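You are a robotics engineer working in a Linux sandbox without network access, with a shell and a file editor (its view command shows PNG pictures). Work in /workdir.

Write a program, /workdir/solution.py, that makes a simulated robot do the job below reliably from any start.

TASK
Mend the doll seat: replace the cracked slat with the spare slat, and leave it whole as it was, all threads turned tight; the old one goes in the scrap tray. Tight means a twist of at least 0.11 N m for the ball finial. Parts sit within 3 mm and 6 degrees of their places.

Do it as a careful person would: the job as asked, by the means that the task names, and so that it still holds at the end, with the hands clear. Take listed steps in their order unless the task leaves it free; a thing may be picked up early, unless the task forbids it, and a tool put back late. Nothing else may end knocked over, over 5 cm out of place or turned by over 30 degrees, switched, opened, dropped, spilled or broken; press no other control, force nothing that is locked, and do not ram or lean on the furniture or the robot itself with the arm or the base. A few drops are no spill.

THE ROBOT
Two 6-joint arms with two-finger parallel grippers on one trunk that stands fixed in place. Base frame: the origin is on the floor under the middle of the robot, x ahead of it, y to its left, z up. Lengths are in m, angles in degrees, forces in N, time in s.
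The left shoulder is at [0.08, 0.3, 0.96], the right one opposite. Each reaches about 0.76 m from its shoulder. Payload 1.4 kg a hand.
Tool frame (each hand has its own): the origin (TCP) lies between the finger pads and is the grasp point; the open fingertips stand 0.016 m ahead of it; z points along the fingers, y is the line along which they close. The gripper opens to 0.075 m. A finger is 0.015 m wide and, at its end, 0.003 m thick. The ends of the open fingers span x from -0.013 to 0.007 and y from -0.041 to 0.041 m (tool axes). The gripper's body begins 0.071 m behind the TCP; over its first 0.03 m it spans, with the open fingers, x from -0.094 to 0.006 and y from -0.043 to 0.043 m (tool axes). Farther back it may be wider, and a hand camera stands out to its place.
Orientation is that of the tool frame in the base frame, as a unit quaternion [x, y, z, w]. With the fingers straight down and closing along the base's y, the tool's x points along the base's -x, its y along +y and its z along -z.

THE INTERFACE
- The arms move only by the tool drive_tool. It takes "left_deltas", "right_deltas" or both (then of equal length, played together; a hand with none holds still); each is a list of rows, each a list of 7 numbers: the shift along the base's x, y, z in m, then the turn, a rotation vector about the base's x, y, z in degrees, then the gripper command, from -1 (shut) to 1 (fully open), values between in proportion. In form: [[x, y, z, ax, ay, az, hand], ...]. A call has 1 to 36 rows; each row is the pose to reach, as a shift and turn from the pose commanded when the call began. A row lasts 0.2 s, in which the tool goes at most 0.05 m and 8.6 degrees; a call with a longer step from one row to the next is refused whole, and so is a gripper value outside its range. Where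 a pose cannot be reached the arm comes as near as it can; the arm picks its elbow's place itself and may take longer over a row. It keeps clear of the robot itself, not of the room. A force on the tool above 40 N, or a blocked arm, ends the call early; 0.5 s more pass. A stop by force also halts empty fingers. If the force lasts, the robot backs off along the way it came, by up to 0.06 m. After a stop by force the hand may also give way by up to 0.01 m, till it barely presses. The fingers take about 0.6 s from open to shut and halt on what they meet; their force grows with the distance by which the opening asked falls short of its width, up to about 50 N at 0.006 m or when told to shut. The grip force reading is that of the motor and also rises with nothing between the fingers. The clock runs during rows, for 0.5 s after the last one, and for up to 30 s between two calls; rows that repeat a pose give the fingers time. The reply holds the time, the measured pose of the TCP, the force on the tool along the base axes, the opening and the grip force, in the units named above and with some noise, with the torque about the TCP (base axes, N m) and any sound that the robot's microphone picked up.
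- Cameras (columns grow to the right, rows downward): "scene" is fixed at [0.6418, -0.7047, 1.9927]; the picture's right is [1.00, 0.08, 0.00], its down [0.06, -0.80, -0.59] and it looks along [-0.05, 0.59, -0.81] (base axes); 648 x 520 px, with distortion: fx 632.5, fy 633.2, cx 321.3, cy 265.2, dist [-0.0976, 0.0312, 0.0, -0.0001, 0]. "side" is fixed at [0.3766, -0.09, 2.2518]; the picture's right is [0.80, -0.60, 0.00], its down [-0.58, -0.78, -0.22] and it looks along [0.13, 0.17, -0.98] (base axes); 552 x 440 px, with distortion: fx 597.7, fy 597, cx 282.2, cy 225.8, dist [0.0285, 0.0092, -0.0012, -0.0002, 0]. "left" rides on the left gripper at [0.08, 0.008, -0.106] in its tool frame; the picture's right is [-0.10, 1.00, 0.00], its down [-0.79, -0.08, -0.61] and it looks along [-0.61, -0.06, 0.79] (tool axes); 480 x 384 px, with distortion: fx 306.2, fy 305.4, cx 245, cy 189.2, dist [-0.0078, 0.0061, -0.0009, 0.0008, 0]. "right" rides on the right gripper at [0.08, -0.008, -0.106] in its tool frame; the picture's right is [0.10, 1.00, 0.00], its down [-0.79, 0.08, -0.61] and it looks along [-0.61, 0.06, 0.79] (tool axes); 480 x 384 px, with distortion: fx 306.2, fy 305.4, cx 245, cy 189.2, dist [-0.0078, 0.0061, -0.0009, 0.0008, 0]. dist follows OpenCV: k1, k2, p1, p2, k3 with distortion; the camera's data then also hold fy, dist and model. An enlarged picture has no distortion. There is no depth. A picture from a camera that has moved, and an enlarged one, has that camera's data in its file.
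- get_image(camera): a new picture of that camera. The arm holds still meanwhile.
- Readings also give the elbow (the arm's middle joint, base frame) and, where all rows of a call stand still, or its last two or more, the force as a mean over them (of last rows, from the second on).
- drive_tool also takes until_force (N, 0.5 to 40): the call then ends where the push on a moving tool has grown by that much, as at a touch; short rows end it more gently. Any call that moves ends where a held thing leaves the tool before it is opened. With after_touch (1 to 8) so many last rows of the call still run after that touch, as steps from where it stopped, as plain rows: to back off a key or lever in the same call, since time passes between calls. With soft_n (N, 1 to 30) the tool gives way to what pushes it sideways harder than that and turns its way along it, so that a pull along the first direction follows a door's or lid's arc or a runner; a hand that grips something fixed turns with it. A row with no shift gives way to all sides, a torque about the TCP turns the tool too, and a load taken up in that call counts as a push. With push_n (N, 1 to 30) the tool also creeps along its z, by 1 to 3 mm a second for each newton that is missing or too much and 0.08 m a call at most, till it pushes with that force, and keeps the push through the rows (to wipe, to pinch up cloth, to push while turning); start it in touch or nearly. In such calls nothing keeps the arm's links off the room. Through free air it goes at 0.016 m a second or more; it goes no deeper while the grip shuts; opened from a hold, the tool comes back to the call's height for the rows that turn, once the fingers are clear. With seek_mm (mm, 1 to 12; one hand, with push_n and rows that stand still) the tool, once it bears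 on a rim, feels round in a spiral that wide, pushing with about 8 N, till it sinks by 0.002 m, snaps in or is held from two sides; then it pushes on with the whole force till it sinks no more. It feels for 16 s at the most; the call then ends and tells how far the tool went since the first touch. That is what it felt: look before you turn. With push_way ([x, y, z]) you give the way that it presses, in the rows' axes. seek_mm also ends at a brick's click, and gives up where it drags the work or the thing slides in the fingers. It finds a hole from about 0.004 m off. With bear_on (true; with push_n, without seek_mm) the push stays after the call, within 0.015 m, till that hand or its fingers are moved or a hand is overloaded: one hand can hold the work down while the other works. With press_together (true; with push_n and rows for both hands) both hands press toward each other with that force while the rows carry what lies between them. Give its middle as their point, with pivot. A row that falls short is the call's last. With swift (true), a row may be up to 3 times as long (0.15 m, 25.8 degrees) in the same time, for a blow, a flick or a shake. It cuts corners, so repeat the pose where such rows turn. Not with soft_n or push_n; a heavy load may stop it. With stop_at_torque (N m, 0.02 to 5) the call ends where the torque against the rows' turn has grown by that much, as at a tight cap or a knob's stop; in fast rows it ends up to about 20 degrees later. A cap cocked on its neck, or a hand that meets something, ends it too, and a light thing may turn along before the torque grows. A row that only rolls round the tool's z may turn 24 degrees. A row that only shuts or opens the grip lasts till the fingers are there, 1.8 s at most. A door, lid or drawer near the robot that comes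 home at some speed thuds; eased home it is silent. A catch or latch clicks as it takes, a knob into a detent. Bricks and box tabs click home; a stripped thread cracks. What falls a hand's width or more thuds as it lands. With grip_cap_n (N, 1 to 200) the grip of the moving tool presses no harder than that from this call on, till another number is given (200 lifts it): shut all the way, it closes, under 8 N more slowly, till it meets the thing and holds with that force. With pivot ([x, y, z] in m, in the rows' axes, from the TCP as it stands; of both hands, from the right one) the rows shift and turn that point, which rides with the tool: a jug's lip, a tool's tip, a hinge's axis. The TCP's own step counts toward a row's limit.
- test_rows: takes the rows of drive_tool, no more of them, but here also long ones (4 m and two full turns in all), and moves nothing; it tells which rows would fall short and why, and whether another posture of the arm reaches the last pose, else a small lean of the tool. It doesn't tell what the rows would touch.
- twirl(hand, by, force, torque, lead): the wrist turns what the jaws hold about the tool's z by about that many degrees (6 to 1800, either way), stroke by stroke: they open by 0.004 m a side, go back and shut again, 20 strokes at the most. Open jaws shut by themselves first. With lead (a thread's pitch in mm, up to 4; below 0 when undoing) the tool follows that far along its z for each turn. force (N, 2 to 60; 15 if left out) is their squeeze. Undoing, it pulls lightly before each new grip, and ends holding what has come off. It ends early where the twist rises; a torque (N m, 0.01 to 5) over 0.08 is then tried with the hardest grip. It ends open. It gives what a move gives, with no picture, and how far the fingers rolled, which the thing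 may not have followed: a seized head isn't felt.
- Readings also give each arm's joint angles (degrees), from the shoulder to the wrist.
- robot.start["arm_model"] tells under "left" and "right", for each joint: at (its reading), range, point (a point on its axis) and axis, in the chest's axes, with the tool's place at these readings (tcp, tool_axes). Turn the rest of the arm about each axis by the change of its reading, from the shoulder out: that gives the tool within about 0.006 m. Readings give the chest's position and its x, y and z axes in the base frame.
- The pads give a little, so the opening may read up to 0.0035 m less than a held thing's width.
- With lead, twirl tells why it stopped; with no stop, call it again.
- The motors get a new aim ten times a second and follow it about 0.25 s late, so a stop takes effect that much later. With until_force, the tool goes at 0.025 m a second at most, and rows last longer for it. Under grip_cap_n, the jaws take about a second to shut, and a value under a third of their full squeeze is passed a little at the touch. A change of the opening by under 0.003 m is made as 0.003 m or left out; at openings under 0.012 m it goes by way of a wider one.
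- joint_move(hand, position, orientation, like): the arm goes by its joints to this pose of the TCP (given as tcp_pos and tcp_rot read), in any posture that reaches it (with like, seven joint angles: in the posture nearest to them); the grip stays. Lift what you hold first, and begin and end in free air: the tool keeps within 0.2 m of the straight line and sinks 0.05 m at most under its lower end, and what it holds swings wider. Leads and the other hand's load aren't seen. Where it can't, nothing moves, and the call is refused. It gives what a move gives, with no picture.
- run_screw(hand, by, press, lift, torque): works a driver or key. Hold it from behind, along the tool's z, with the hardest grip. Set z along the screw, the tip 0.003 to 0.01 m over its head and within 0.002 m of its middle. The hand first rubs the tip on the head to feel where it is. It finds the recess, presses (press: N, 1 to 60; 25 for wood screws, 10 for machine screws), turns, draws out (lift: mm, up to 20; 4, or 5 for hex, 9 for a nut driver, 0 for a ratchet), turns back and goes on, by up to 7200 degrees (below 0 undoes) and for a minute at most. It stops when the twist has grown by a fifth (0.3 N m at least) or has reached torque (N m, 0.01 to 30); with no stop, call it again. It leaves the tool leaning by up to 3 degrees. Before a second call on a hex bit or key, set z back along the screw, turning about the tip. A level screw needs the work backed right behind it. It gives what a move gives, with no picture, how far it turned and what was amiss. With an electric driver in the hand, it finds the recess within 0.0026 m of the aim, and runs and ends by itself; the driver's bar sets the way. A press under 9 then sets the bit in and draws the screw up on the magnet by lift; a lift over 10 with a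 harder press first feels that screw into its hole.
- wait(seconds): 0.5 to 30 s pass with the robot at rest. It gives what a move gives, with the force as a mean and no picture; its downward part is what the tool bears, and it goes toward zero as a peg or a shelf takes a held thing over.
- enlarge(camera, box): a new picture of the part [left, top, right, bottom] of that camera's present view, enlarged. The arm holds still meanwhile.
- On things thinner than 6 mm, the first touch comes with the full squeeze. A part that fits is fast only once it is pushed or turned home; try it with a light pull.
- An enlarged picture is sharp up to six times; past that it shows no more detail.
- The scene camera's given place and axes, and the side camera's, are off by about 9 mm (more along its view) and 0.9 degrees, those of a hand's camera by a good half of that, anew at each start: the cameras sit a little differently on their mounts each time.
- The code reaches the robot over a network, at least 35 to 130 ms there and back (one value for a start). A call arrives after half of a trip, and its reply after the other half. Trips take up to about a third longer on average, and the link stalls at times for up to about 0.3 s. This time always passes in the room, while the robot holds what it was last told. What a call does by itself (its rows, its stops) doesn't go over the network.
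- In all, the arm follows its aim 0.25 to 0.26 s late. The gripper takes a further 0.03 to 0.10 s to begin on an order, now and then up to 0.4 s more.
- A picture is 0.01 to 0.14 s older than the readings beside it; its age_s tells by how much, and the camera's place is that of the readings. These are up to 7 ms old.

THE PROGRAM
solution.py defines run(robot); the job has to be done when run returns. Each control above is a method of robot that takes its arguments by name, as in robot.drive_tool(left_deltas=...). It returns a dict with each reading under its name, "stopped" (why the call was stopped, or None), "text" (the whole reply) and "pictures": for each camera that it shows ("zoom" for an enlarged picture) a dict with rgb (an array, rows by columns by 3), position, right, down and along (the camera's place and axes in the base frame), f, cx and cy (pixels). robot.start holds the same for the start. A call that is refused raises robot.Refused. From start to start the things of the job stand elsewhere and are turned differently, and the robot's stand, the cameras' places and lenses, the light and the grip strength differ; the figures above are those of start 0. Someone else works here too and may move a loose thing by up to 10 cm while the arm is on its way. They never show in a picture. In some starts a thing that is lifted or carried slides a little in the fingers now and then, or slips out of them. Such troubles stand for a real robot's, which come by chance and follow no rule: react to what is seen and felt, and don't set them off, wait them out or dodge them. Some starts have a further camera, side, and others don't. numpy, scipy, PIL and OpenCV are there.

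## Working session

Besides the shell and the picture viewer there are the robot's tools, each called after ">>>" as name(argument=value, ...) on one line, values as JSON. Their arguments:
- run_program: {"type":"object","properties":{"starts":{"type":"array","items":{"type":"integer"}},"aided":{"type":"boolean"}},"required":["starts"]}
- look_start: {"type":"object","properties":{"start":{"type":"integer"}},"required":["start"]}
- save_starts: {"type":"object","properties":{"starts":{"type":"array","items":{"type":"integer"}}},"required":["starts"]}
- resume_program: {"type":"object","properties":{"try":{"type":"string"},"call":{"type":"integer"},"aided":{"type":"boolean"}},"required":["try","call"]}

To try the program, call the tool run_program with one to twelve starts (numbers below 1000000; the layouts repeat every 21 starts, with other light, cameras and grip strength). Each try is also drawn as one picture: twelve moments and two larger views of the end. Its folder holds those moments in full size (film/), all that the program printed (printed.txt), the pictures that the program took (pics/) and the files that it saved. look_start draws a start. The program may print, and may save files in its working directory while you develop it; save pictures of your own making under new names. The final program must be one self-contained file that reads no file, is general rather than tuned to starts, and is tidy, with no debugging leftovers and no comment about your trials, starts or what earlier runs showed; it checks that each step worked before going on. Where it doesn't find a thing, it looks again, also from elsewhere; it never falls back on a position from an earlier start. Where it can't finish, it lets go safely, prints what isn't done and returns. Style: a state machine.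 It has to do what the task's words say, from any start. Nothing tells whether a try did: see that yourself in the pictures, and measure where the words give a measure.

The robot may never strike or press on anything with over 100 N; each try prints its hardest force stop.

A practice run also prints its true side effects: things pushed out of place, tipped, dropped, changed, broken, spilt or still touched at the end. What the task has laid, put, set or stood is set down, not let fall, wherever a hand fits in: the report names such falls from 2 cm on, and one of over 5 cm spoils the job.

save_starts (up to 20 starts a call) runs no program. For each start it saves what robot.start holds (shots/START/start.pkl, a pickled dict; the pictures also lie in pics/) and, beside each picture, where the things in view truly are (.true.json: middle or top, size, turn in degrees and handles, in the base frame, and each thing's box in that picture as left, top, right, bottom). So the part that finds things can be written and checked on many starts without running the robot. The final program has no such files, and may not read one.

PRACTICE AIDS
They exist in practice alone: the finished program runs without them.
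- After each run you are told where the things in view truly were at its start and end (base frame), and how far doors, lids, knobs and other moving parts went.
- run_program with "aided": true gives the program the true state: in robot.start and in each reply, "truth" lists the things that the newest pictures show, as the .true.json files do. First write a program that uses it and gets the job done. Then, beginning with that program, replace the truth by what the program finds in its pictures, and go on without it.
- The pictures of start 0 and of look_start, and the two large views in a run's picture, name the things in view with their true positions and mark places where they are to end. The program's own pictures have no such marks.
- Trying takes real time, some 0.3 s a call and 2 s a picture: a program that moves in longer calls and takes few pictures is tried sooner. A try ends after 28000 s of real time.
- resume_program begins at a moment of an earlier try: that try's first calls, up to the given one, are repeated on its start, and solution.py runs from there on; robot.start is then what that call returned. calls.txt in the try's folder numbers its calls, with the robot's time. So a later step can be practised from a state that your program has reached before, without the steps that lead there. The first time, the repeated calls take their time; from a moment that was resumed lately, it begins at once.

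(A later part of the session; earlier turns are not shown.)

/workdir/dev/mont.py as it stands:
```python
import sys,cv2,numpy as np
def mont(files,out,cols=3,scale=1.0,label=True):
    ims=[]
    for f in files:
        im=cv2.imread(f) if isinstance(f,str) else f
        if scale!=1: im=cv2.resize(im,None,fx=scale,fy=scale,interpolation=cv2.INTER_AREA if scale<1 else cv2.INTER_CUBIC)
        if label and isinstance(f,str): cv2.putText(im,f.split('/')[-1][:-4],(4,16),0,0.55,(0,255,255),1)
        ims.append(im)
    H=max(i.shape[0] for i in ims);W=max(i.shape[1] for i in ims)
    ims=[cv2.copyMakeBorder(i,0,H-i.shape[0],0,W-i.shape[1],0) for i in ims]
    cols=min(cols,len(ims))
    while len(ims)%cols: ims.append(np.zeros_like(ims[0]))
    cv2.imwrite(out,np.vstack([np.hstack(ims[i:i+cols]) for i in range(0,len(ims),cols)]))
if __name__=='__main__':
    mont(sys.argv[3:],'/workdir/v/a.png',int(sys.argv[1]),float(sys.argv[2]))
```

```bash
cd /workdir/dev; cat p4_arm.py
```

```text
# ---------------------------------------------------------------- the arms

JOINTS = [0, 1, 3, 4, 5, 6]
STIFFNESS = np.array([80.0, 80.0, 80.0, 10.0, 10.0, 10.0])
PLAY = np.array([0.2, 0.03, 0.08, 0.0, 0.13, 0.06]) * DEG
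USUAL_LAG = np.array([[0.4, 1.25, 0.85, 1.15, 1.05, 1.0], [-0.35, -1.65, -1.3, -1.2, -1.0, -1.05]]) * DEG
TOUCH = 2.5     # the push, in N, beyond what it takes to get the shoulder moving
FULL_OPENING = 0.075
FINGERTIP = np.array([0.0062, 0.0015, 0.0155])


class Trouble(Exception):
    """A step did not work out."""


class Chain:
    """An arm's kinematics, from the model that the robot gives."""

    def __init__(self, start, side):
        model, chest = start["arm_model"][side], np.array(start["chest position"])
        self.zero = np.radians(model["at"])[JOINTS]
        self.limits = np.radians(model["range"])[JOINTS]
        self.points = np.array(model["point"])[JOINTS] + chest
        axes = np.array(model["axis"])[JOINTS]
        self.axes = axes / np.linalg.norm(axes, axis=1, keepdims=True)
        self.tip = pose(np.array(model["tcp"]) + chest,
                        Rotation.from_matrix(np.array(model["tool_axes"]).T).as_matrix())

    def forward(self, angles):
        """The tool's pose and its Jacobian."""
        frame, axes, points = np.eye(4), [], []
        for axis, point, angle in zip(self.axes, self.points, angles - self.zero):
            axes.append(frame[:3, :3] @ axis)
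            points.append(carry(frame, point))
            spin = rotation(axis * angle)
            frame = frame @ pose(point - spin @ point, spin)
        frame = frame @ self.tip
        return frame, np.vstack([np.cross(axes, frame[:3, 3] - np.array(points)).T, np.transpose(axes)])

    def solve(self, goal, seed=None):
        """Joint angles for a tool pose, or None."""
        if seed is None:
            seed = self.zero.copy()
            out = goal[:3, 3] - self.points[0]
            swing = np.arctan2(out[1], out[0])
            seed[0] = swing * self.axes[0, 2]
            seed[5] = wrap(heading(goal) + 180 - swing / DEG) * DEG * np.sign(self.axes[5, 2])
        angles = seed.copy()
        for _ in range(30):
            frame, jacobian = self.forward(angles)
            miss = gap(frame, goal)
            if np.linalg.norm(miss) < 1e-6:
                return angles
            step = np.linalg.solve(jacobian.T @ jacobian + 1e-6 * np.eye(6), jacobian.T @ miss)
            angles = angles + step * min(1, 0.4 / np.abs(step).max())
        return None

    def room(self, angles):
        """Degrees left to the nearest joint limit."""
        if angles is None:
            return -90.0
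        return np.minimum(angles - self.limits[:, 0], self.limits[:, 1] - angles).min() / DEG


class Link:
    """The robot and its latest readings."""

    def __init__(self, robot):
        self.robot, self.readings = robot, robot.start

    def call(self, name, **arguments):
        try:
            reply = getattr(self.robot, name)(**arguments)
        except self.robot.Refused as refusal:
            raise Trouble(f"{name} was refused: {refusal}") from refusal
        if "left_tcp_pos" in reply:
            self.readings = reply
        return reply

    def picture(self, camera, box=None):
        if box is None:
            return self.robot.get_image(camera=camera)["pictures"][camera]
        return self.robot.enlarge(camera=camera, box=[int(round(v)) for v in box])["pictures"]["zoom"]


class Arm:
    """Moves one hand by its true pose: allows for the joints' friction and for what its camera saw of their error."""

    def __init__(self, link, side):
        self.link, self.side = link, side
        self.chain = Chain(link.robot.start, side)
        self.error, self.offset, self.slack = np.zeros(6), np.zeros(3), np.zeros(6)
        tie = np.block([[np.eye(6), np.zeros((6, 3))], [-self.chain.forward(self.chain.zero)[1][:3], np.eye(3)]])
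        self.likely_errors = tie * np.r_[np.array([1, 1, 1.5, 3, 2.5, 2.5]) * DEG, np.full(3, 6 * MM)]
        self.doubt = self.likely_errors @ self.likely_errors.T
        self.seen_at = self.motors()
        self.lag = USUAL_LAG.copy()
        self.aim = self.motors()
        self.grip = 1.0
        picture = link.robot.start["pictures"][side]
        self.mount = inverse(self.chain.forward(self.aim)[0]) @ camera_pose(picture)
        self.neutral, self.calibrated = None, False
        self.body = Body(self.tool)
        self.kick = np.full((2, 6), 1.3)

    def reading(self, name):
        return self.link.readings[f"{self.side}_{name}"]

    @property
    def opening(self):
        return self.reading("opening")

    def motors(self):
        """The motors' angles, refined by the finer reading of the tool's pose."""
        angles = np.radians(self.reading("joint angles"))[JOINTS]
        frame, jacobian = self.chain.forward(angles)
        read = pose(self.reading("tcp_pos"), Rotation.from_quat(self.reading("tcp_rot")).as_matrix())
        trust = np.repeat([1 / 1e-4, 1 / 6e-4], 3)
        system = np.vstack([jacobian * trust[:, None], np.eye(6) / 5e-4])
        return angles + np.linalg.lstsq(system, np.r_[gap(frame, read) * trust, np.zeros(6)], rcond=None)[0]

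    def joints(self):
        return self.motors() + self.slack

    def forward(self, angles):
        """The tool's true pose and its Jacobian."""
        frame, jacobian = self.chain.forward(angles + self.error)
        return shift(*self.offset) @ frame, jacobian

    @property
    def tool(self):
        return self.forward(self.joints())[0]

    def jacobian(self, point):
        """How each joint shifts and turns a thing at this point that goes with the hand."""
        frame, jacobian = self.forward(self.joints())
        jacobian[:3] += np.cross(jacobian[3:].T, point - frame[:3, 3]).T
        return jacobian

    def believe(self, tool, angles):
        """Take this as the tool's true pose at these angles, and share the surprise out among the arm's errors."""
        travel = min(1.0, np.abs(angles - self.seen_at).max() / (30 * DEG)) + 0.02
        self.doubt += travel * np.diag(np.r_[np.full(6, 0.25 * DEG), np.full(3, 2.5 * MM)] ** 2)
        self.seen_at = angles
        for _ in range(3):
            frame, jacobian = self.forward(angles)
            effect = np.c_[jacobian, np.eye(6, 3)]
            gain = self.doubt @ effect.T @ np.linalg.inv(effect @ self.doubt @ effect.T + 1e-9 * np.eye(6))
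            change = gain @ gap(frame, tool)
            self.error, self.offset = self.error + change[:6], self.offset + change[6:]
        self.doubt -= gain @ effect @ self.doubt

    def uncertainty(self):
        """How far off the tool may be before a look."""
        return spread(4, 4, 4, 1, 1, 1) + np.repeat([0, np.sqrt(np.trace(self.doubt[3:6, 3:6]) / 3)], 3)

    def angles_for(self, tool, seed=None):
        angles = self.chain.solve(shift(*-self.offset) @ tool, None if seed is None else seed + self.error)
        return None if angles is None else angles - self.error

    def room(self, tool):
        return self.chain.room(self.angles_for(tool))

    def at_ease(self, tool):
        """Whether the arm reaches this pose well inside its limits and with its elbow bent."""
        angles = self.angles_for(tool)
        return self.chain.room(angles) > 5 and angles[2] > 50 * DEG

    def send(self, aims, **options):
        """Play a list of motor aims, split into rows and calls that the robot accepts."""
        aims = [np.clip(aim, self.chain.limits[:, 0] + 0.2 * DEG, self.chain.limits[:, 1] - 0.2 * DEG) for aim in aims]
        rows, last = [], self.aim
        for aim in aims:
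            step = gap(self.chain.forward(last)[0], self.chain.forward(aim)[0])
            count = int(max(np.linalg.norm(step[:3]) / 0.04, np.linalg.norm(step[3:]) / (7.8 * DEG))) + 1
            rows += [last + (aim - last) * (i + 1) / count for i in range(count)]
            last = aim
        while rows:
            batch, rows = rows[:36], rows[36:]
            begin = self.chain.forward(self.aim)[0]
            steps = [gap(begin, self.chain.forward(aim)[0]) for aim in batch]
            deltas = [[*map(float, step[:3]), *map(float, step[3:] / DEG), float(self.grip)] for step in steps]
            reply = self.link.call("drive_tool", **{f"{self.side}_deltas": deltas}, **options)
            self.aim = batch[-1]
            stopped = reply["stopped"] or next((reply[key] for key in reply if "out of reach" in key), None)
            if stopped:
                self.anchor()
                return stopped
        return None

    def anchor(self):
        """Make the commanded pose a known one again."""
        self.aim = self.motors()
        frame = self.chain.forward(self.aim)[0]
        try:
            self.link.call("joint_move", hand=self.side, position=frame[:3, 3].tolist(),
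                           orientation=Rotation.from_matrix(frame[:3, :3]).as_quat().tolist(),
                           like=list(self.reading("joint angles")))
        except Trouble as trouble:
            print(trouble)

    def follow(self, path, rest=1, **options):
        """Take the motors through these angles, each aimed ahead by its friction."""
        last, ahead = self.joints(), self.aim - self.joints()
        way, run, aims = np.zeros(6), np.zeros(6), []
        mark = last.copy()
        for index, angles in enumerate(path):
            coming = path[min(index + 2, len(path) - 1)] - mark
            now = np.where(np.abs(coming) > 0.12 * DEG, np.sign(coming), way)
            run = np.where(now == way, run, 0) + np.abs(angles - last)
            way = now
            mark = np.where(way * (angles - mark) > 0, angles, mark)
            ahead = np.where(way > 0, self.lag[0] + PLAY, np.where(way < 0, self.lag[1] - PLAY, ahead))
            if not aims and np.abs(last + ahead - self.aim).max() > 0.5 * DEG:
                aims.append(0.2 * self.aim + 0.8 * (last + ahead))
            aims.append(np.where(way == 0, self.aim, angles + ahead))
            last = angles
        stopped = self.send(aims + aims[-1:] * rest, **options)
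        self.slack = np.where(way == 0, self.slack, -way * PLAY)
        if not stopped:
            seen = self.aim - self.motors()
            for row, sign in enumerate((1, -1)):
                usable = (way == sign) & (run > 0.6 * DEG) & (np.abs(seen / USUAL_LAG[row] - 1) < 0.7)
                self.lag[row, usable] += 0.35 * (seen - self.lag[row])[usable]
        return stopped

    def bear(self, path, press, ease):
        """Go on from the first of these angles through the others while pressing down; ease takes the press off again."""
        middle, half = self.lag.mean(0), (self.lag[0] - self.lag[1]) / 2
        aims = []
        for angles, motion in zip(path, np.gradient(path, axis=0)):
            load = -press * self.chain.forward(angles)[1][2] / STIFFNESS
            way = np.clip(motion / (0.05 * DEG) + np.clip(load / half, -1, 1), -1, 1)
            aims.append(angles + middle + way * half + load)
        stopped = self.send(aims + aims[-1:] + [path[-1] + middle] * ease)
        if stopped:
            raise Trouble(f"the {self.side} arm was stopped: {stopped}")

    def plan(self, goals, speed, angles=None, turn_speed=38.0):
        """Motor angles, one set for each row, along straight lines through these tool poses."""
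        angles, path = self.joints() if angles is None else angles, []
        frame = self.forward(angles)[0]
        for goal in goals:
            step = gap(frame, goal)
            seconds = max(np.linalg.norm(step[:3]) / speed, np.linalg.norm(step[3:]) / DEG / turn_speed)
            count = max(1, int(np.ceil(seconds / 0.2)))
            parts = list(np.arange(1, count + 1) / count)
            if count > 2 and goal is goals[-1]:
                parts.insert(-1, 1 - 0.3 / count)
            for part in parts:
                angles = self.angles_for(moved(frame, step * part), angles)
                if self.chain.room(angles) < -1.0:
                    raise Trouble(f"the {self.side} arm cannot reach {moved(frame, step * part)[:3, 3].round(3)}")
                path.append(angles)
            frame = goal
        return path

    def go(self, path, **options):
        stopped = self.follow(path, **options)
        if stopped:
            raise Trouble(f"the {self.side} arm was stopped: {stopped}")

    def move(self, *goals, speed=0.1, **options):
        self.go(self.plan(goals, speed), **options)

    def nudge(self, change):
        """Step the motors by a fraction of their friction's width, with pulses of one row."""
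        goal, middle, half = self.motors() + change, self.lag.mean(0), (self.lag[0] - self.lag[1]) / 2
        for _ in range(6):
            before = self.motors()
            left = np.where(change != 0, goal - before, 0)
            active = np.abs(left) > 0.035 * DEG
            if not active.any():
                break
            which = (left[active] < 0).astype(int), np.nonzero(active)[0]
            pulse = np.zeros(6)
            pulse[active] = (np.sign(left) * half)[active] * (self.kick[which] + 1.6 * np.sqrt(np.abs(left[active]) / DEG))
            self.send([np.where(active, before, goal) + middle + pulse, goal + middle])
            share = (self.motors() - before)[active] / left[active]
            self.kick[which] = np.clip(self.kick[which] + 0.2 * np.clip(0.8 - share, -1.5, 1), 0.5, 2.4)

    def sink(self, depth, push=np.zeros(6)):
        """Lower the tool by the shoulder alone, so that no other joint breaks loose but those that push it aside."""
        angles, half = self.motors(), (self.lag[0] - self.lag[1]) / 2
        change = -depth / self.chain.forward(angles)[1][2, 1]
        parts = np.array([0, 0] * bool(push.any()) + [0, 0.35, 0.7, 1, 1])
        aims = np.tile(angles + self.lag.mean(0) + push + half * np.clip(push / (0.2 * DEG), -1, 1), (len(parts), 1))
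        aims[:, 1] = angles[1] + self.lag[int(change < 0), 1] + change * parts
        self.send(aims)

    def touch_down(self, steps=6):
        """Lower the hand till it, or what it holds, rests on something."""
        lever = abs(self.forward(self.joints())[1][2, 1])
        stride = lever * (self.lag[0, 1] / 2 + TOUCH * lever / STIFFNESS[1])
        for _ in range(steps):
            height = self.tool[2, 3]
            self.sink(stride)
            note("sink", round((height - self.tool[2, 3]) * 1e3, 1), "of", round(stride * 1e3, 1))  # dev
            if height - self.tool[2, 3] < 0.3 * stride:
                return self.relax()
        raise Trouble(f"the {self.side} hand finds nothing to rest on")

    def relax(self):
        """Stop pressing on whatever the hand bears against."""
        self.send([self.motors() + self.lag.mean(0)] * 2)

    def permits(self, tools):
        """Whether the robot would let the hand go through these poses, with room for the joints' lag."""
        begin = self.chain.forward(self.aim)[0]
        solved = [self.angles_for(tool) for tool in tools]
        if min(map(self.chain.room, solved)) < 2:
            return False
        steps = [gap(begin, shift(-0.005, 0, -0.008) @ self.chain.forward(angles)[0]) for angles in solved]
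        deltas = [[*map(float, step[:3]), *map(float, step[3:] / DEG), float(self.grip)] for step in steps]
        return "fall short" not in self.link.call("test_rows", **{f"{self.side}_deltas": deltas})["text"]

    def set_opening(self, width, **options):
        self.grip = float(np.clip(2 * width / FULL_OPENING - 1, -1, 1))
        self.send([self.aim] * 2, **options)

    def close(self, force):
        self.grip = -1.0
        self.send([self.aim] * 3, grip_cap_n=float(force))
        return self.opening

    def shoot(self, box=None):
        return Shot(self, self.joints(), self.opening, self.link.picture(self.side, box))

    def calibrate(self, shots):
        """Find where the camera sits on the hand from the two open fingertips, if both show clearly."""
        views = [shot.view(Body(np.eye(4))) for shot in shots]
        brightest = np.max([view.rgb for view in views], axis=(0, 3))
        half, rays = np.mean([shot.opening for shot in shots]) / 2 + FINGERTIP[1], []
        for side in (-1, 1):
            tip = find_tip(brightest, views[0].project([FINGERTIP[0], side * half, FINGERTIP[2]]))
            if tip is None:
                return
            rays.append(views[0].rays(tip)[0])
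        reach = np.linalg.lstsq(np.c_[-rays[0], rays[1]], [0, 2 * half, 0], rcond=None)[0]
        place = FINGERTIP * [1, 0, 1] - (reach[0] * rays[0] + reach[1] * rays[1]) / 2
        if np.linalg.norm(place - self.mount[:3, 3]) < 0.02:
            self.mount[:3, 3], self.neutral = place, np.median([view.neutral for view in views], axis=0)
            self.calibrated = True


class Shot(namedtuple("Shot", "arm angles opening picture")):
    """A picture from a hand's camera and how the arm stood."""

    def tool(self):
        return Body(self.arm.forward(self.angles)[0], sigma=self.arm.uncertainty())

    def view(self, tool):
        """The picture, hung on a body that stands for the tool."""
        screens = hand_pieces(tool, self.opening) + [Body(np.eye(4), TRUNK)]
        return View(self.picture, Body(self.arm.mount, parent=tool), self.arm.neutral, screens)


def hand_pieces(tool, opening):
    fingers = [Body(shift(y=side * opening / 2), FINGERS[side], tool) for side in (-1, 1)]
    return fingers + [Body(np.eye(4), PALM, tool)]


def hand_bodies(frame, opening):
    """A whole hand with its tool at this pose; the first body stands for the tool."""
    tool = Body(frame, WRIST)
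    return [tool, *hand_pieces(tool, opening)]


def camera_pose(picture):
    axes = np.c_[picture["right"], picture["down"], picture["along"]]
    return pose(picture["position"], Rotation.from_matrix(axes).as_matrix())


def find_tip(brightness, near, reach=36):
    """The top of the dark finger that enters a window of the picture from below."""
    u, v = np.round(near).astype(int) - reach
    window = cv2.resize(brightness[v:v + 2 * reach, u:u + 2 * reach], None, fx=4, fy=4, interpolation=cv2.INTER_CUBIC)
    dark, bright = np.percentile(window[-20:], 8), np.median(window[:60])
    labels = cv2.connectedComponents((window < (dark + bright) / 2).astype(np.uint8))[1]
    counts = np.bincount(labels[-1])[1:]
    if bright < 1.5 * dark or not counts.any():
        return None
    rows, columns = np.nonzero(labels == counts.argmax() + 1)
    top = rows.min()
    if top < 8:
        return None
    return np.array([(columns[rows < top + 5].mean() + 0.5) / 4 - 0.5 + u, top / 4 - 0.5 + v])
```

```bash
cd /workdir; grep -n -E "^## cp|TROUBLE|place|down |REPLY.*(stopp|leant)" runs/053_start3/log.txt | cut -c1-200 | head -90
```

```text
1:## cp 0 search slat stand t=0.0
2:## cp 34 shots t=53.2
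9:## cp 34 find_crack  t=53.2
13:## cp 39 draw_near  t=90.9
14:## cp 39 remove right finial t=90.9
106:## cp 171 park right finial t=363.5
107:364 place [ 93.    90.     9.     0.06  -0.13 -65.56]
116:382 down [ 0.18  1.36  3.39 -0.19  0.89 -0.73]
119:## cp 189 remove left finial t=385.8
263:## cp 422 park left finial t=771.6
264:772 place [100.   290.     0.    -0.01  -0.17  10.88]
273:788 down [ 3.14  0.59  2.32 -0.71  1.34 -0.09]
276:## cp 440 remove top rail t=791.7
286:## cp 452 park top rail t=808.7
287:809 place [ 40. 245.   0.   0.   0.   0.]
299:830 down [-1.84 -1.44  1.21 -0.67  2.03 -0.51]
302:## cp 474 remove top slat t=833.5
315:## cp 488 park top slat t=853.3
316:853 place [ 40. 200.   0.   0.   0.   0.]
326:873 down [ 4.16 -4.12 -0.46 -0.92  1.78 -0.46]
329:## cp 508 remove middle slat t=878.0
347:## cp 531 park middle slat t=907.3
348:907 place [ 40. 160.   0.   0.   0.   0.]
358:929 down [ 3.07  1.55  1.44 -0.27  1.62 -0.19]
361:## cp 551 remove cracked slat t=932.4
384:## cp 583 hand_over cracked slat t=970.8
394:## cp 612 scrap cracked slat t=1009.4
395:1009 tray place [   0.      0.      0.     -0.     -0.   -106.14] 0.012185686312403302
402:TROUBLE 1037.9 scrap Trouble('the cracked slat is not down in the tray') ['scrap', 'lay_in_tray']
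403:## cp 624 recover  t=1037.9
404:## cp 629 scrap cracked slat t=1045.5
405:1046 tray place [  0.     0.     0.     0.     0.   -77.41] 0.012030421212327117
413:TROUBLE 1075.4 scrap Trouble('the cracked slat is not down in the tray') ['scrap', 'lay_in_tray']
414:## cp 642 recover  t=1075.4
415:## cp 647 scrap cracked slat t=1083.1
416:1083 tray place [ 0.    0.    0.    0.    0.   -2.78] 0.012257999967041137
424:## cp 664 fetch spare slat t=1128.6
435:## cp 684 fit spare slat t=1152.6
471:## cp 744 fetch middle slat t=1212.3
484:## cp 766 fit middle slat t=1238.1
518:## cp 829 fetch top slat t=1301.1
531:## cp 856 fit top slat t=1332.9
565:## cp 926 fetch top rail t=1404.2
569:TROUBLE 1414.9 fetch Missing('the top rail is not to be seen') ['fetch', 'take', 'close_on', 'travel', 'look', 'look']
570:## cp 933 recover  t=1414.9
571:## cp 941 search top rail t=1432.0
572:## cp 994 shots t=1519.2
576:## cp 994 fetch top rail t=1519.2
587:## cp 1015 fit top rail t=1572.2
614:## cp 1069 fetch left finial t=1629.0
618:TROUBLE 1638.7 fetch Missing('the left finial is not to be seen') ['fetch', 'take', 'close_on', 'travel', 'look', 'look']
619:## cp 1076 recover  t=1638.7
620:## cp 1084 search left finial t=1654.1
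621:## cp 1137 shots t=1740.6
625:## cp 1137 fetch left finial t=1740.6
627:   REPLY 1141 stopped stopped in row 6 (left hand): the arm was blocked; the commanded pose is now the measured one
628:   REPLY 1141 the left forearm leant on something, up to 14 N 
630:   REPLY 1141 stopped in row 6 (left hand) the arm was blocked; the commanded pose is now the measured one
632:TROUBLE 1774.8 fetch Trouble('the left arm was stopped: stopped in row 6 (left hand): the arm was blocked; the commanded pose is now the measured one') ['fetch', 'take', 'close_on', 'travel', 'fly
633:## cp 1142 recover  t=1774.8
642:## cp 1150 fetch left finial t=1787.5
645:   REPLY 1155 stopped stopped in row 6 (left hand): the arm was blocked; the commanded pose is now the measured one
646:   REPLY 1155 the left forearm leant on something, up to 17 N 
648:   REPLY 1155 stopped in row 6 (left hand) the arm was blocked; the commanded pose is now the measured one
650:TROUBLE 1791.8 fetch Trouble('the left arm was stopped: stopped in row 6 (left hand): the arm was blocked; the commanded pose is now the measured one') ['fetch', 'take', 'close_on', 'travel', 'fly
651:## cp 1156 recover  t=1791.8
660:## cp 1164 fetch left finial t=1804.2
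663:   REPLY 1169 stopped stopped in row 6 (left hand): the arm was blocked; the commanded pose is now the measured one
664:   REPLY 1169 the left forearm leant on something, up to 18 N 
666:   REPLY 1169 stopped in row 6 (left hand) the arm was blocked; the commanded pose is now the measured one
668:TROUBLE 1808.6 fetch Trouble('the left arm was stopped: stopped in row 6 (left hand): the arm was blocked; the commanded pose is now the measured one') ['fetch', 'take', 'close_on', 'travel', 'fly
669:## cp 1170 recover  t=1808.6
702:## cp 1202 end t=1856.2
```

```bash
cd /workdir; sed -n 263,276p runs/053_start3/log.txt | cut -c1-250; sed -n 394,424p runs/053_start3/log.txt | cut -c1-250; ls runs/053_start3 | grep -v -E "^(f|cp)" | head -20; ls runs/053_start3 | grep -E "^f" | tr '\n' ' ' | cut -c1-3000; cat dev/fm.py; cat dev/dbg.py
```

```text
## cp 422 park left finial t=771.6
772 place [100.   290.     0.    -0.01  -0.17  10.88]
      look#427 [-2.9 -0.1  0.6 -2.   0.8 -0.5] seat [468. 153.] -23 leftfi:25/26
      look#429 [-2.9 -0.1  0.6 -2.   0.8 -0.5] seat [468. 153.] -23 leftfi:23/26
      look#431 [-2.9 -0.1  0.6 -2.   0.8 -0.5] seat [468. 153.] -23 leftfi:87/124
      look#433 [-2.9 -0.1  0.6 -2.   0.8 -0.5] seat [468. 153.] -23 leftfi:27/31
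784 align [-3.54  0.78 -3.02  0.52  0.12  0.28]
786 sink 17.0 of 17.8
787 sink 3.2 of 17.8
      look#437 [-2.9 -0.1  0.6 -2.   0.8 -0.5] seat [468. 153.] -23 leftfi:29/30
788 down [ 3.14  0.59  2.32 -0.71  1.34 -0.09]
      truth ('ball fi', 442, 322, 744, -2.0, 0) ('ball fi', 606, 465, 736, 18.0, 2)
      look#440 [-3.1 -0.   0.6 -1.9 -0.1 -0.1] seat [468. 153.] -23 leftfi:28/37
## cp 440 remove top rail t=791.7
## cp 612 scrap cracked slat t=1009.4
1009 tray place [   0.      0.      0.     -0.     -0.   -106.14] 0.012185686312403302
      look#615 [ 0.7 -1.3  0.7  1.8  0.1 -2.6] seat [482. 159.] -26 cracke:30/32
      look#617 [ 0.7 -1.3  0.7  1.8  0.1 -2.6] seat [482. 159.] -26 cracke:26/30
      look#620 [ 0.7 -1.3  0.7  1.8  0.1 -2.6] seat [482. 159.] -26 cracke:172/200
1037 sink 0.5 of 26.2
      look#624 [ 0.4 -1.1  0.7 -0.3  0.7 -1.6] seat [482. 159.] -26 tray:109/109 cracke:25/32
      truth ('cracked', 763, -182, 786, 6.0, 131)
TROUBLE 1037.9 scrap Trouble('the cracked slat is not down in the tray') ['scrap', 'lay_in_tray']
## cp 624 recover  t=1037.9
## cp 629 scrap cracked slat t=1045.5
1046 tray place [  0.     0.     0.     0.     0.   -77.41] 0.012030421212327117
      look#632 [ 0.4 -1.1  0.7 -0.3  0.7 -1.6] seat [482. 159.] -26 cracke:33/33
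      look#634 [ 0.8 -1.2  0.2 -0.6  1.3 -2. ] seat [482. 159.] -26 tray:36/36 cracke:32/33
      look#637 [ 0.8 -1.2  0.3 -0.5  1.4 -2. ] seat [482. 159.] -26 tray:39/39 cracke:185/223
1072 sink 10.3 of 26.1
1074 sink 0.7 of 26.1
      look#642 [ 0.  -0.7 -0.6 -1.3  0.3 -1.3] seat [482. 159.] -26 tray:103/103 cracke:44/58
      truth ('cracked', 755, -185, 779, 49.0, 135)
TROUBLE 1075.4 scrap Trouble('the cracked slat is not down in the tray') ['scrap', 'lay_in_tray']
## cp 642 recover  t=1075.4
## cp 647 scrap cracked slat t=1083.1
1083 tray place [ 0.    0.    0.    0.    0.   -2.78] 0.012257999967041137
      look#650 [ 0.7 -0.8 -0.5 -1.4  0.4 -2.1] seat [482. 159.] -26 tray:65/70 cracke:49/56
      look#652 [ 0.1 -1.2 -0.3 -0.8 -1.3 -2.1] seat [482. 159.] -26 tray:145/146 cracke:55/60
      look#655 [ 0.2 -1.2 -0.1 -0.3 -1.  -2.3] seat [482. 159.] -26 tray:162/177 cracke:121/225
1113 sink 16.9 of 23.8
1115 sink 1.0 of 23.8
      look#660 [ 0.2 -1.1 -0.2 -0.4 -1.  -2.3] seat [482. 159.] -26 tray:87/90 cracke:48/61
      truth ('cracked', 739, -183, 751, 106.0, 138)
## cp 664 fetch spare slat t=1128.6
calls.txt
log.txt
pics
printed.txt
shots_1137.pkl
shots_34.pkl
shots_994.pkl
solution.py
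f0037.jpg f0039.jpg f0043.jpg f0045.jpg f0047.jpg f0054.jpg f0061.jpg f0066.jpg f0071.jpg f0076.jpg f0081.jpg f0088.jpg f0093.jpg f0098.jpg f0103.jpg f0108.jpg f0113.jpg f0118.jpg f0121.jpg f0123.jpg f0125.jpg f0128.jpg f0135.jpg f0137.jpg f0140.jpg f0142.jpg f0144.jpg f0147.jpg f0154.jpg f0156.jpg f0160.jpg f0163.jpg f0165.jpg f0167.jpg f0170.jpg f0176.jpg f0178.jpg f0180.jpg f0182.jpg f0186.jpg f0189.jpg f0193.jpg f0195.jpg f0197.jpg f0204.jpg f0211.jpg f0218.jpg f0223.jpg f0229.jpg f0231.jpg f0236.jpg f0241.jpg f0246.jpg f0253.jpg f0260.jpg f0265.jpg f0272.jpg f0277.jpg f0283.jpg f0288.jpg f0295.jpg f0300.jpg f0304.jpg f0309.jpg f0316.jpg f0321.jpg f0328.jpg f0333.jpg f0338.jpg f0344.jpg f0349.jpg f0354.jpg f0359.jpg f0364.jpg f0371.jpg f0376.jpg f0381.jpg f0386.jpg f0391.jpg f0394.jpg f0396.jpg f0398.jpg f0401.jpg f0404.jpg f0406.jpg f0408.jpg f0411.jpg f0414.jpg f0416.jpg f0418.jpg f0421.jpg f0427.jpg f0429.jpg f0431.jpg f0433.jpg f0437.jpg f0440.jpg f0444.jpg f0446.jpg f0448.jpg f0450.jpg f0452.jpg f0457.jpg f0459.jpg f0462.jpg f0464.jpg f0466.jpg f0471.jpg f0474.jpg f0478.jpg f0480.jpg f0482.jpg f0484.jpg f0486.jpg f0488.jpg f0493.jpg f0495.jpg f0498.jpg f0500.jpg f0505.jpg f0508.jpg f0512.jpg f0514.jpg f0516.jpg f0523.jpg f0525.jpg f0527.jpg f0529.jpg f0531.jpg f0536.jpg f0538.jpg f0541.jpg f0543.jpg f0548.jpg f0551.jpg f0555.jpg f0557.jpg f0559.jpg f0566.jpg f0573.jpg f0575.jpg f0577.jpg f0579.jpg f0581.jpg f0583.jpg f0588.jpg f0592.jpg f0594.jpg f0596.jpg f0603.jpg f0605.jpg f0612.jpg f0615.jpg f0617.jpg f0620.jpg f0624.jpg f0632.jpg f0634.jpg f0637.jpg f0642.jpg f0650.jpg f0652.jpg f0655.jpg f0660.jpg f0669.jpg f0671.jpg f0673.jpg f0680.jpg f0682.jpg f0684.jpg f0687.jpg f0689.jpg f0692.jpg f0694.jpg f0698.jpg f0707.jpg f0716.jpg f0723.jpg f0727.jpg f0731.jpg f0733.jpg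 f0735.jpg f0737.jpg f0741.jpg f0744.jpg f0749.jpg f0751.jpg f0753.jpg f0755.jpg f0762.jpg f0764.jpg f0766.jpg f0769.jpg f0771.jpg f0774.jpg f0776.jpg f0783.jpg f0787.jpg f0796.jpg f0805.jpg f0811.jpg f0815.jpg f0819.jpg f0821.jpg f0823.jpg f0826.jpg f0829.jpg f0834.jpg f0836.jpg f0843.jpg f0845.jpg f0852.jpg f0854.jpg f0856.jpg f0859.jpg f0861.jpg f0864.jpg f0866.jpg f0872.jpg f0876.jpg f0884.jpg f0893.jpg f0902.jpg f0909.jpg f0913.jpg f0917.jpg f0919.jpg f0923.jpg f0926.jpg f0931.jpg f0933.jpg f1000.jpg f1002.jpg f1004.jpg f1011.jpg f1013.jpg f1015.jpg f1018.jpg f1020.jpg f1023.jpg f1030.jpg f1037.jpg f1041.jpg f1050.jpg f1056.jpg f1060.jpg f1062.jpg f1066.jpg f1069.jpg f1074.jpg f1076.jpg film film.png 
# fm.py run cols frames...  (first 480 px of each frame unless suffixed +)
import sys,cv2,glob;sys.path.insert(0,'/workdir/dev')
from mont import mont
ims=[]
for n in sys.argv[3:]:
    im=cv2.imread(f'/workdir/runs/{sys.argv[1]}/f{int(n.strip("+")):04d}.jpg')
    for k in range(im.shape[1]//480 if n.endswith('+') else 1):
        i=im[:,480*k:480*k+480].copy();cv2.putText(i,n,(4,16),0,.55,(0,255,255),1);ims.append(i)
mont(ims,'/workdir/v/a.png',int(sys.argv[2]))
def draw(fit,view,scale=2,maps=False):
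    im=view.rgb
    if maps: im=np.dstack([view.maps[RED]+view.maps[WOOD],view.maps[GREEN]+view.maps[WOOD]*.6,view.maps[IVORY]*.6])*255
    im=cv2.resize(im.clip(0,255).astype(np.uint8)[...,::-1],None,fx=scale,fy=scale,interpolation=cv2.INTER_CUBIC)
    for o in (fit.outlines if fit else []):
        if o.view is not view: continue
        P=(view.project(carry(o.body.world,o.points))+.5)*scale-.5;m,s=o.pull(1.0)
        for p,k,b in zip(P,s,o.border):
            cv2.circle(im,tuple((p*8).round().astype(int)),8,((0,255,0) if b else (255,255,0)) if k>.5 else (0,0,255),-1,cv2.LINE_AA,3)
    if view.screens:
        g=np.stack(np.meshgrid(np.arange(0,view.size[0],3),np.arange(0,view.size[1],3)),-1)
        m=(view.cast([],g.reshape(-1,2))[1]==HAND).reshape(g.shape[:2]).astype(np.uint8)
        for c in cv2.findContours(m,cv2.RETR_LIST,cv2.CHAIN_APPROX_NONE)[0]: cv2.polylines(im,[(c*3*scale).astype(np.int32)],True,(255,0,255),1)
    return im
```

```bash
cd /workdir/dev; python3 fm.py 053_start3 4 427 429 433 437 440 931 933 1002 1074 1076 620 624; tail -30 ../runs/053_start3/printed.txt | cut -c1-300
```

```text
scrap: the cracked slat is not down in the tray
scrap: the cracked slat is not down in the tray
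fetch: the top rail is not to be seen
fetch: the left finial is not to be seen
fetch: the left arm was stopped: stopped in row 6 (left hand): the arm was blocked; the commanded pose is now the measured one
fetch: the left arm was stopped: stopped in row 6 (left hand): the arm was blocked; the commanded pose is now the measured one
fetch: the left arm was stopped: stopped in row 6 (left hand): the arm was blocked; the commanded pose is now the measured one
Not done: the right finial is not in its place; the left finial is not in its place; the right finial is not tight; the left finial is not tight
```

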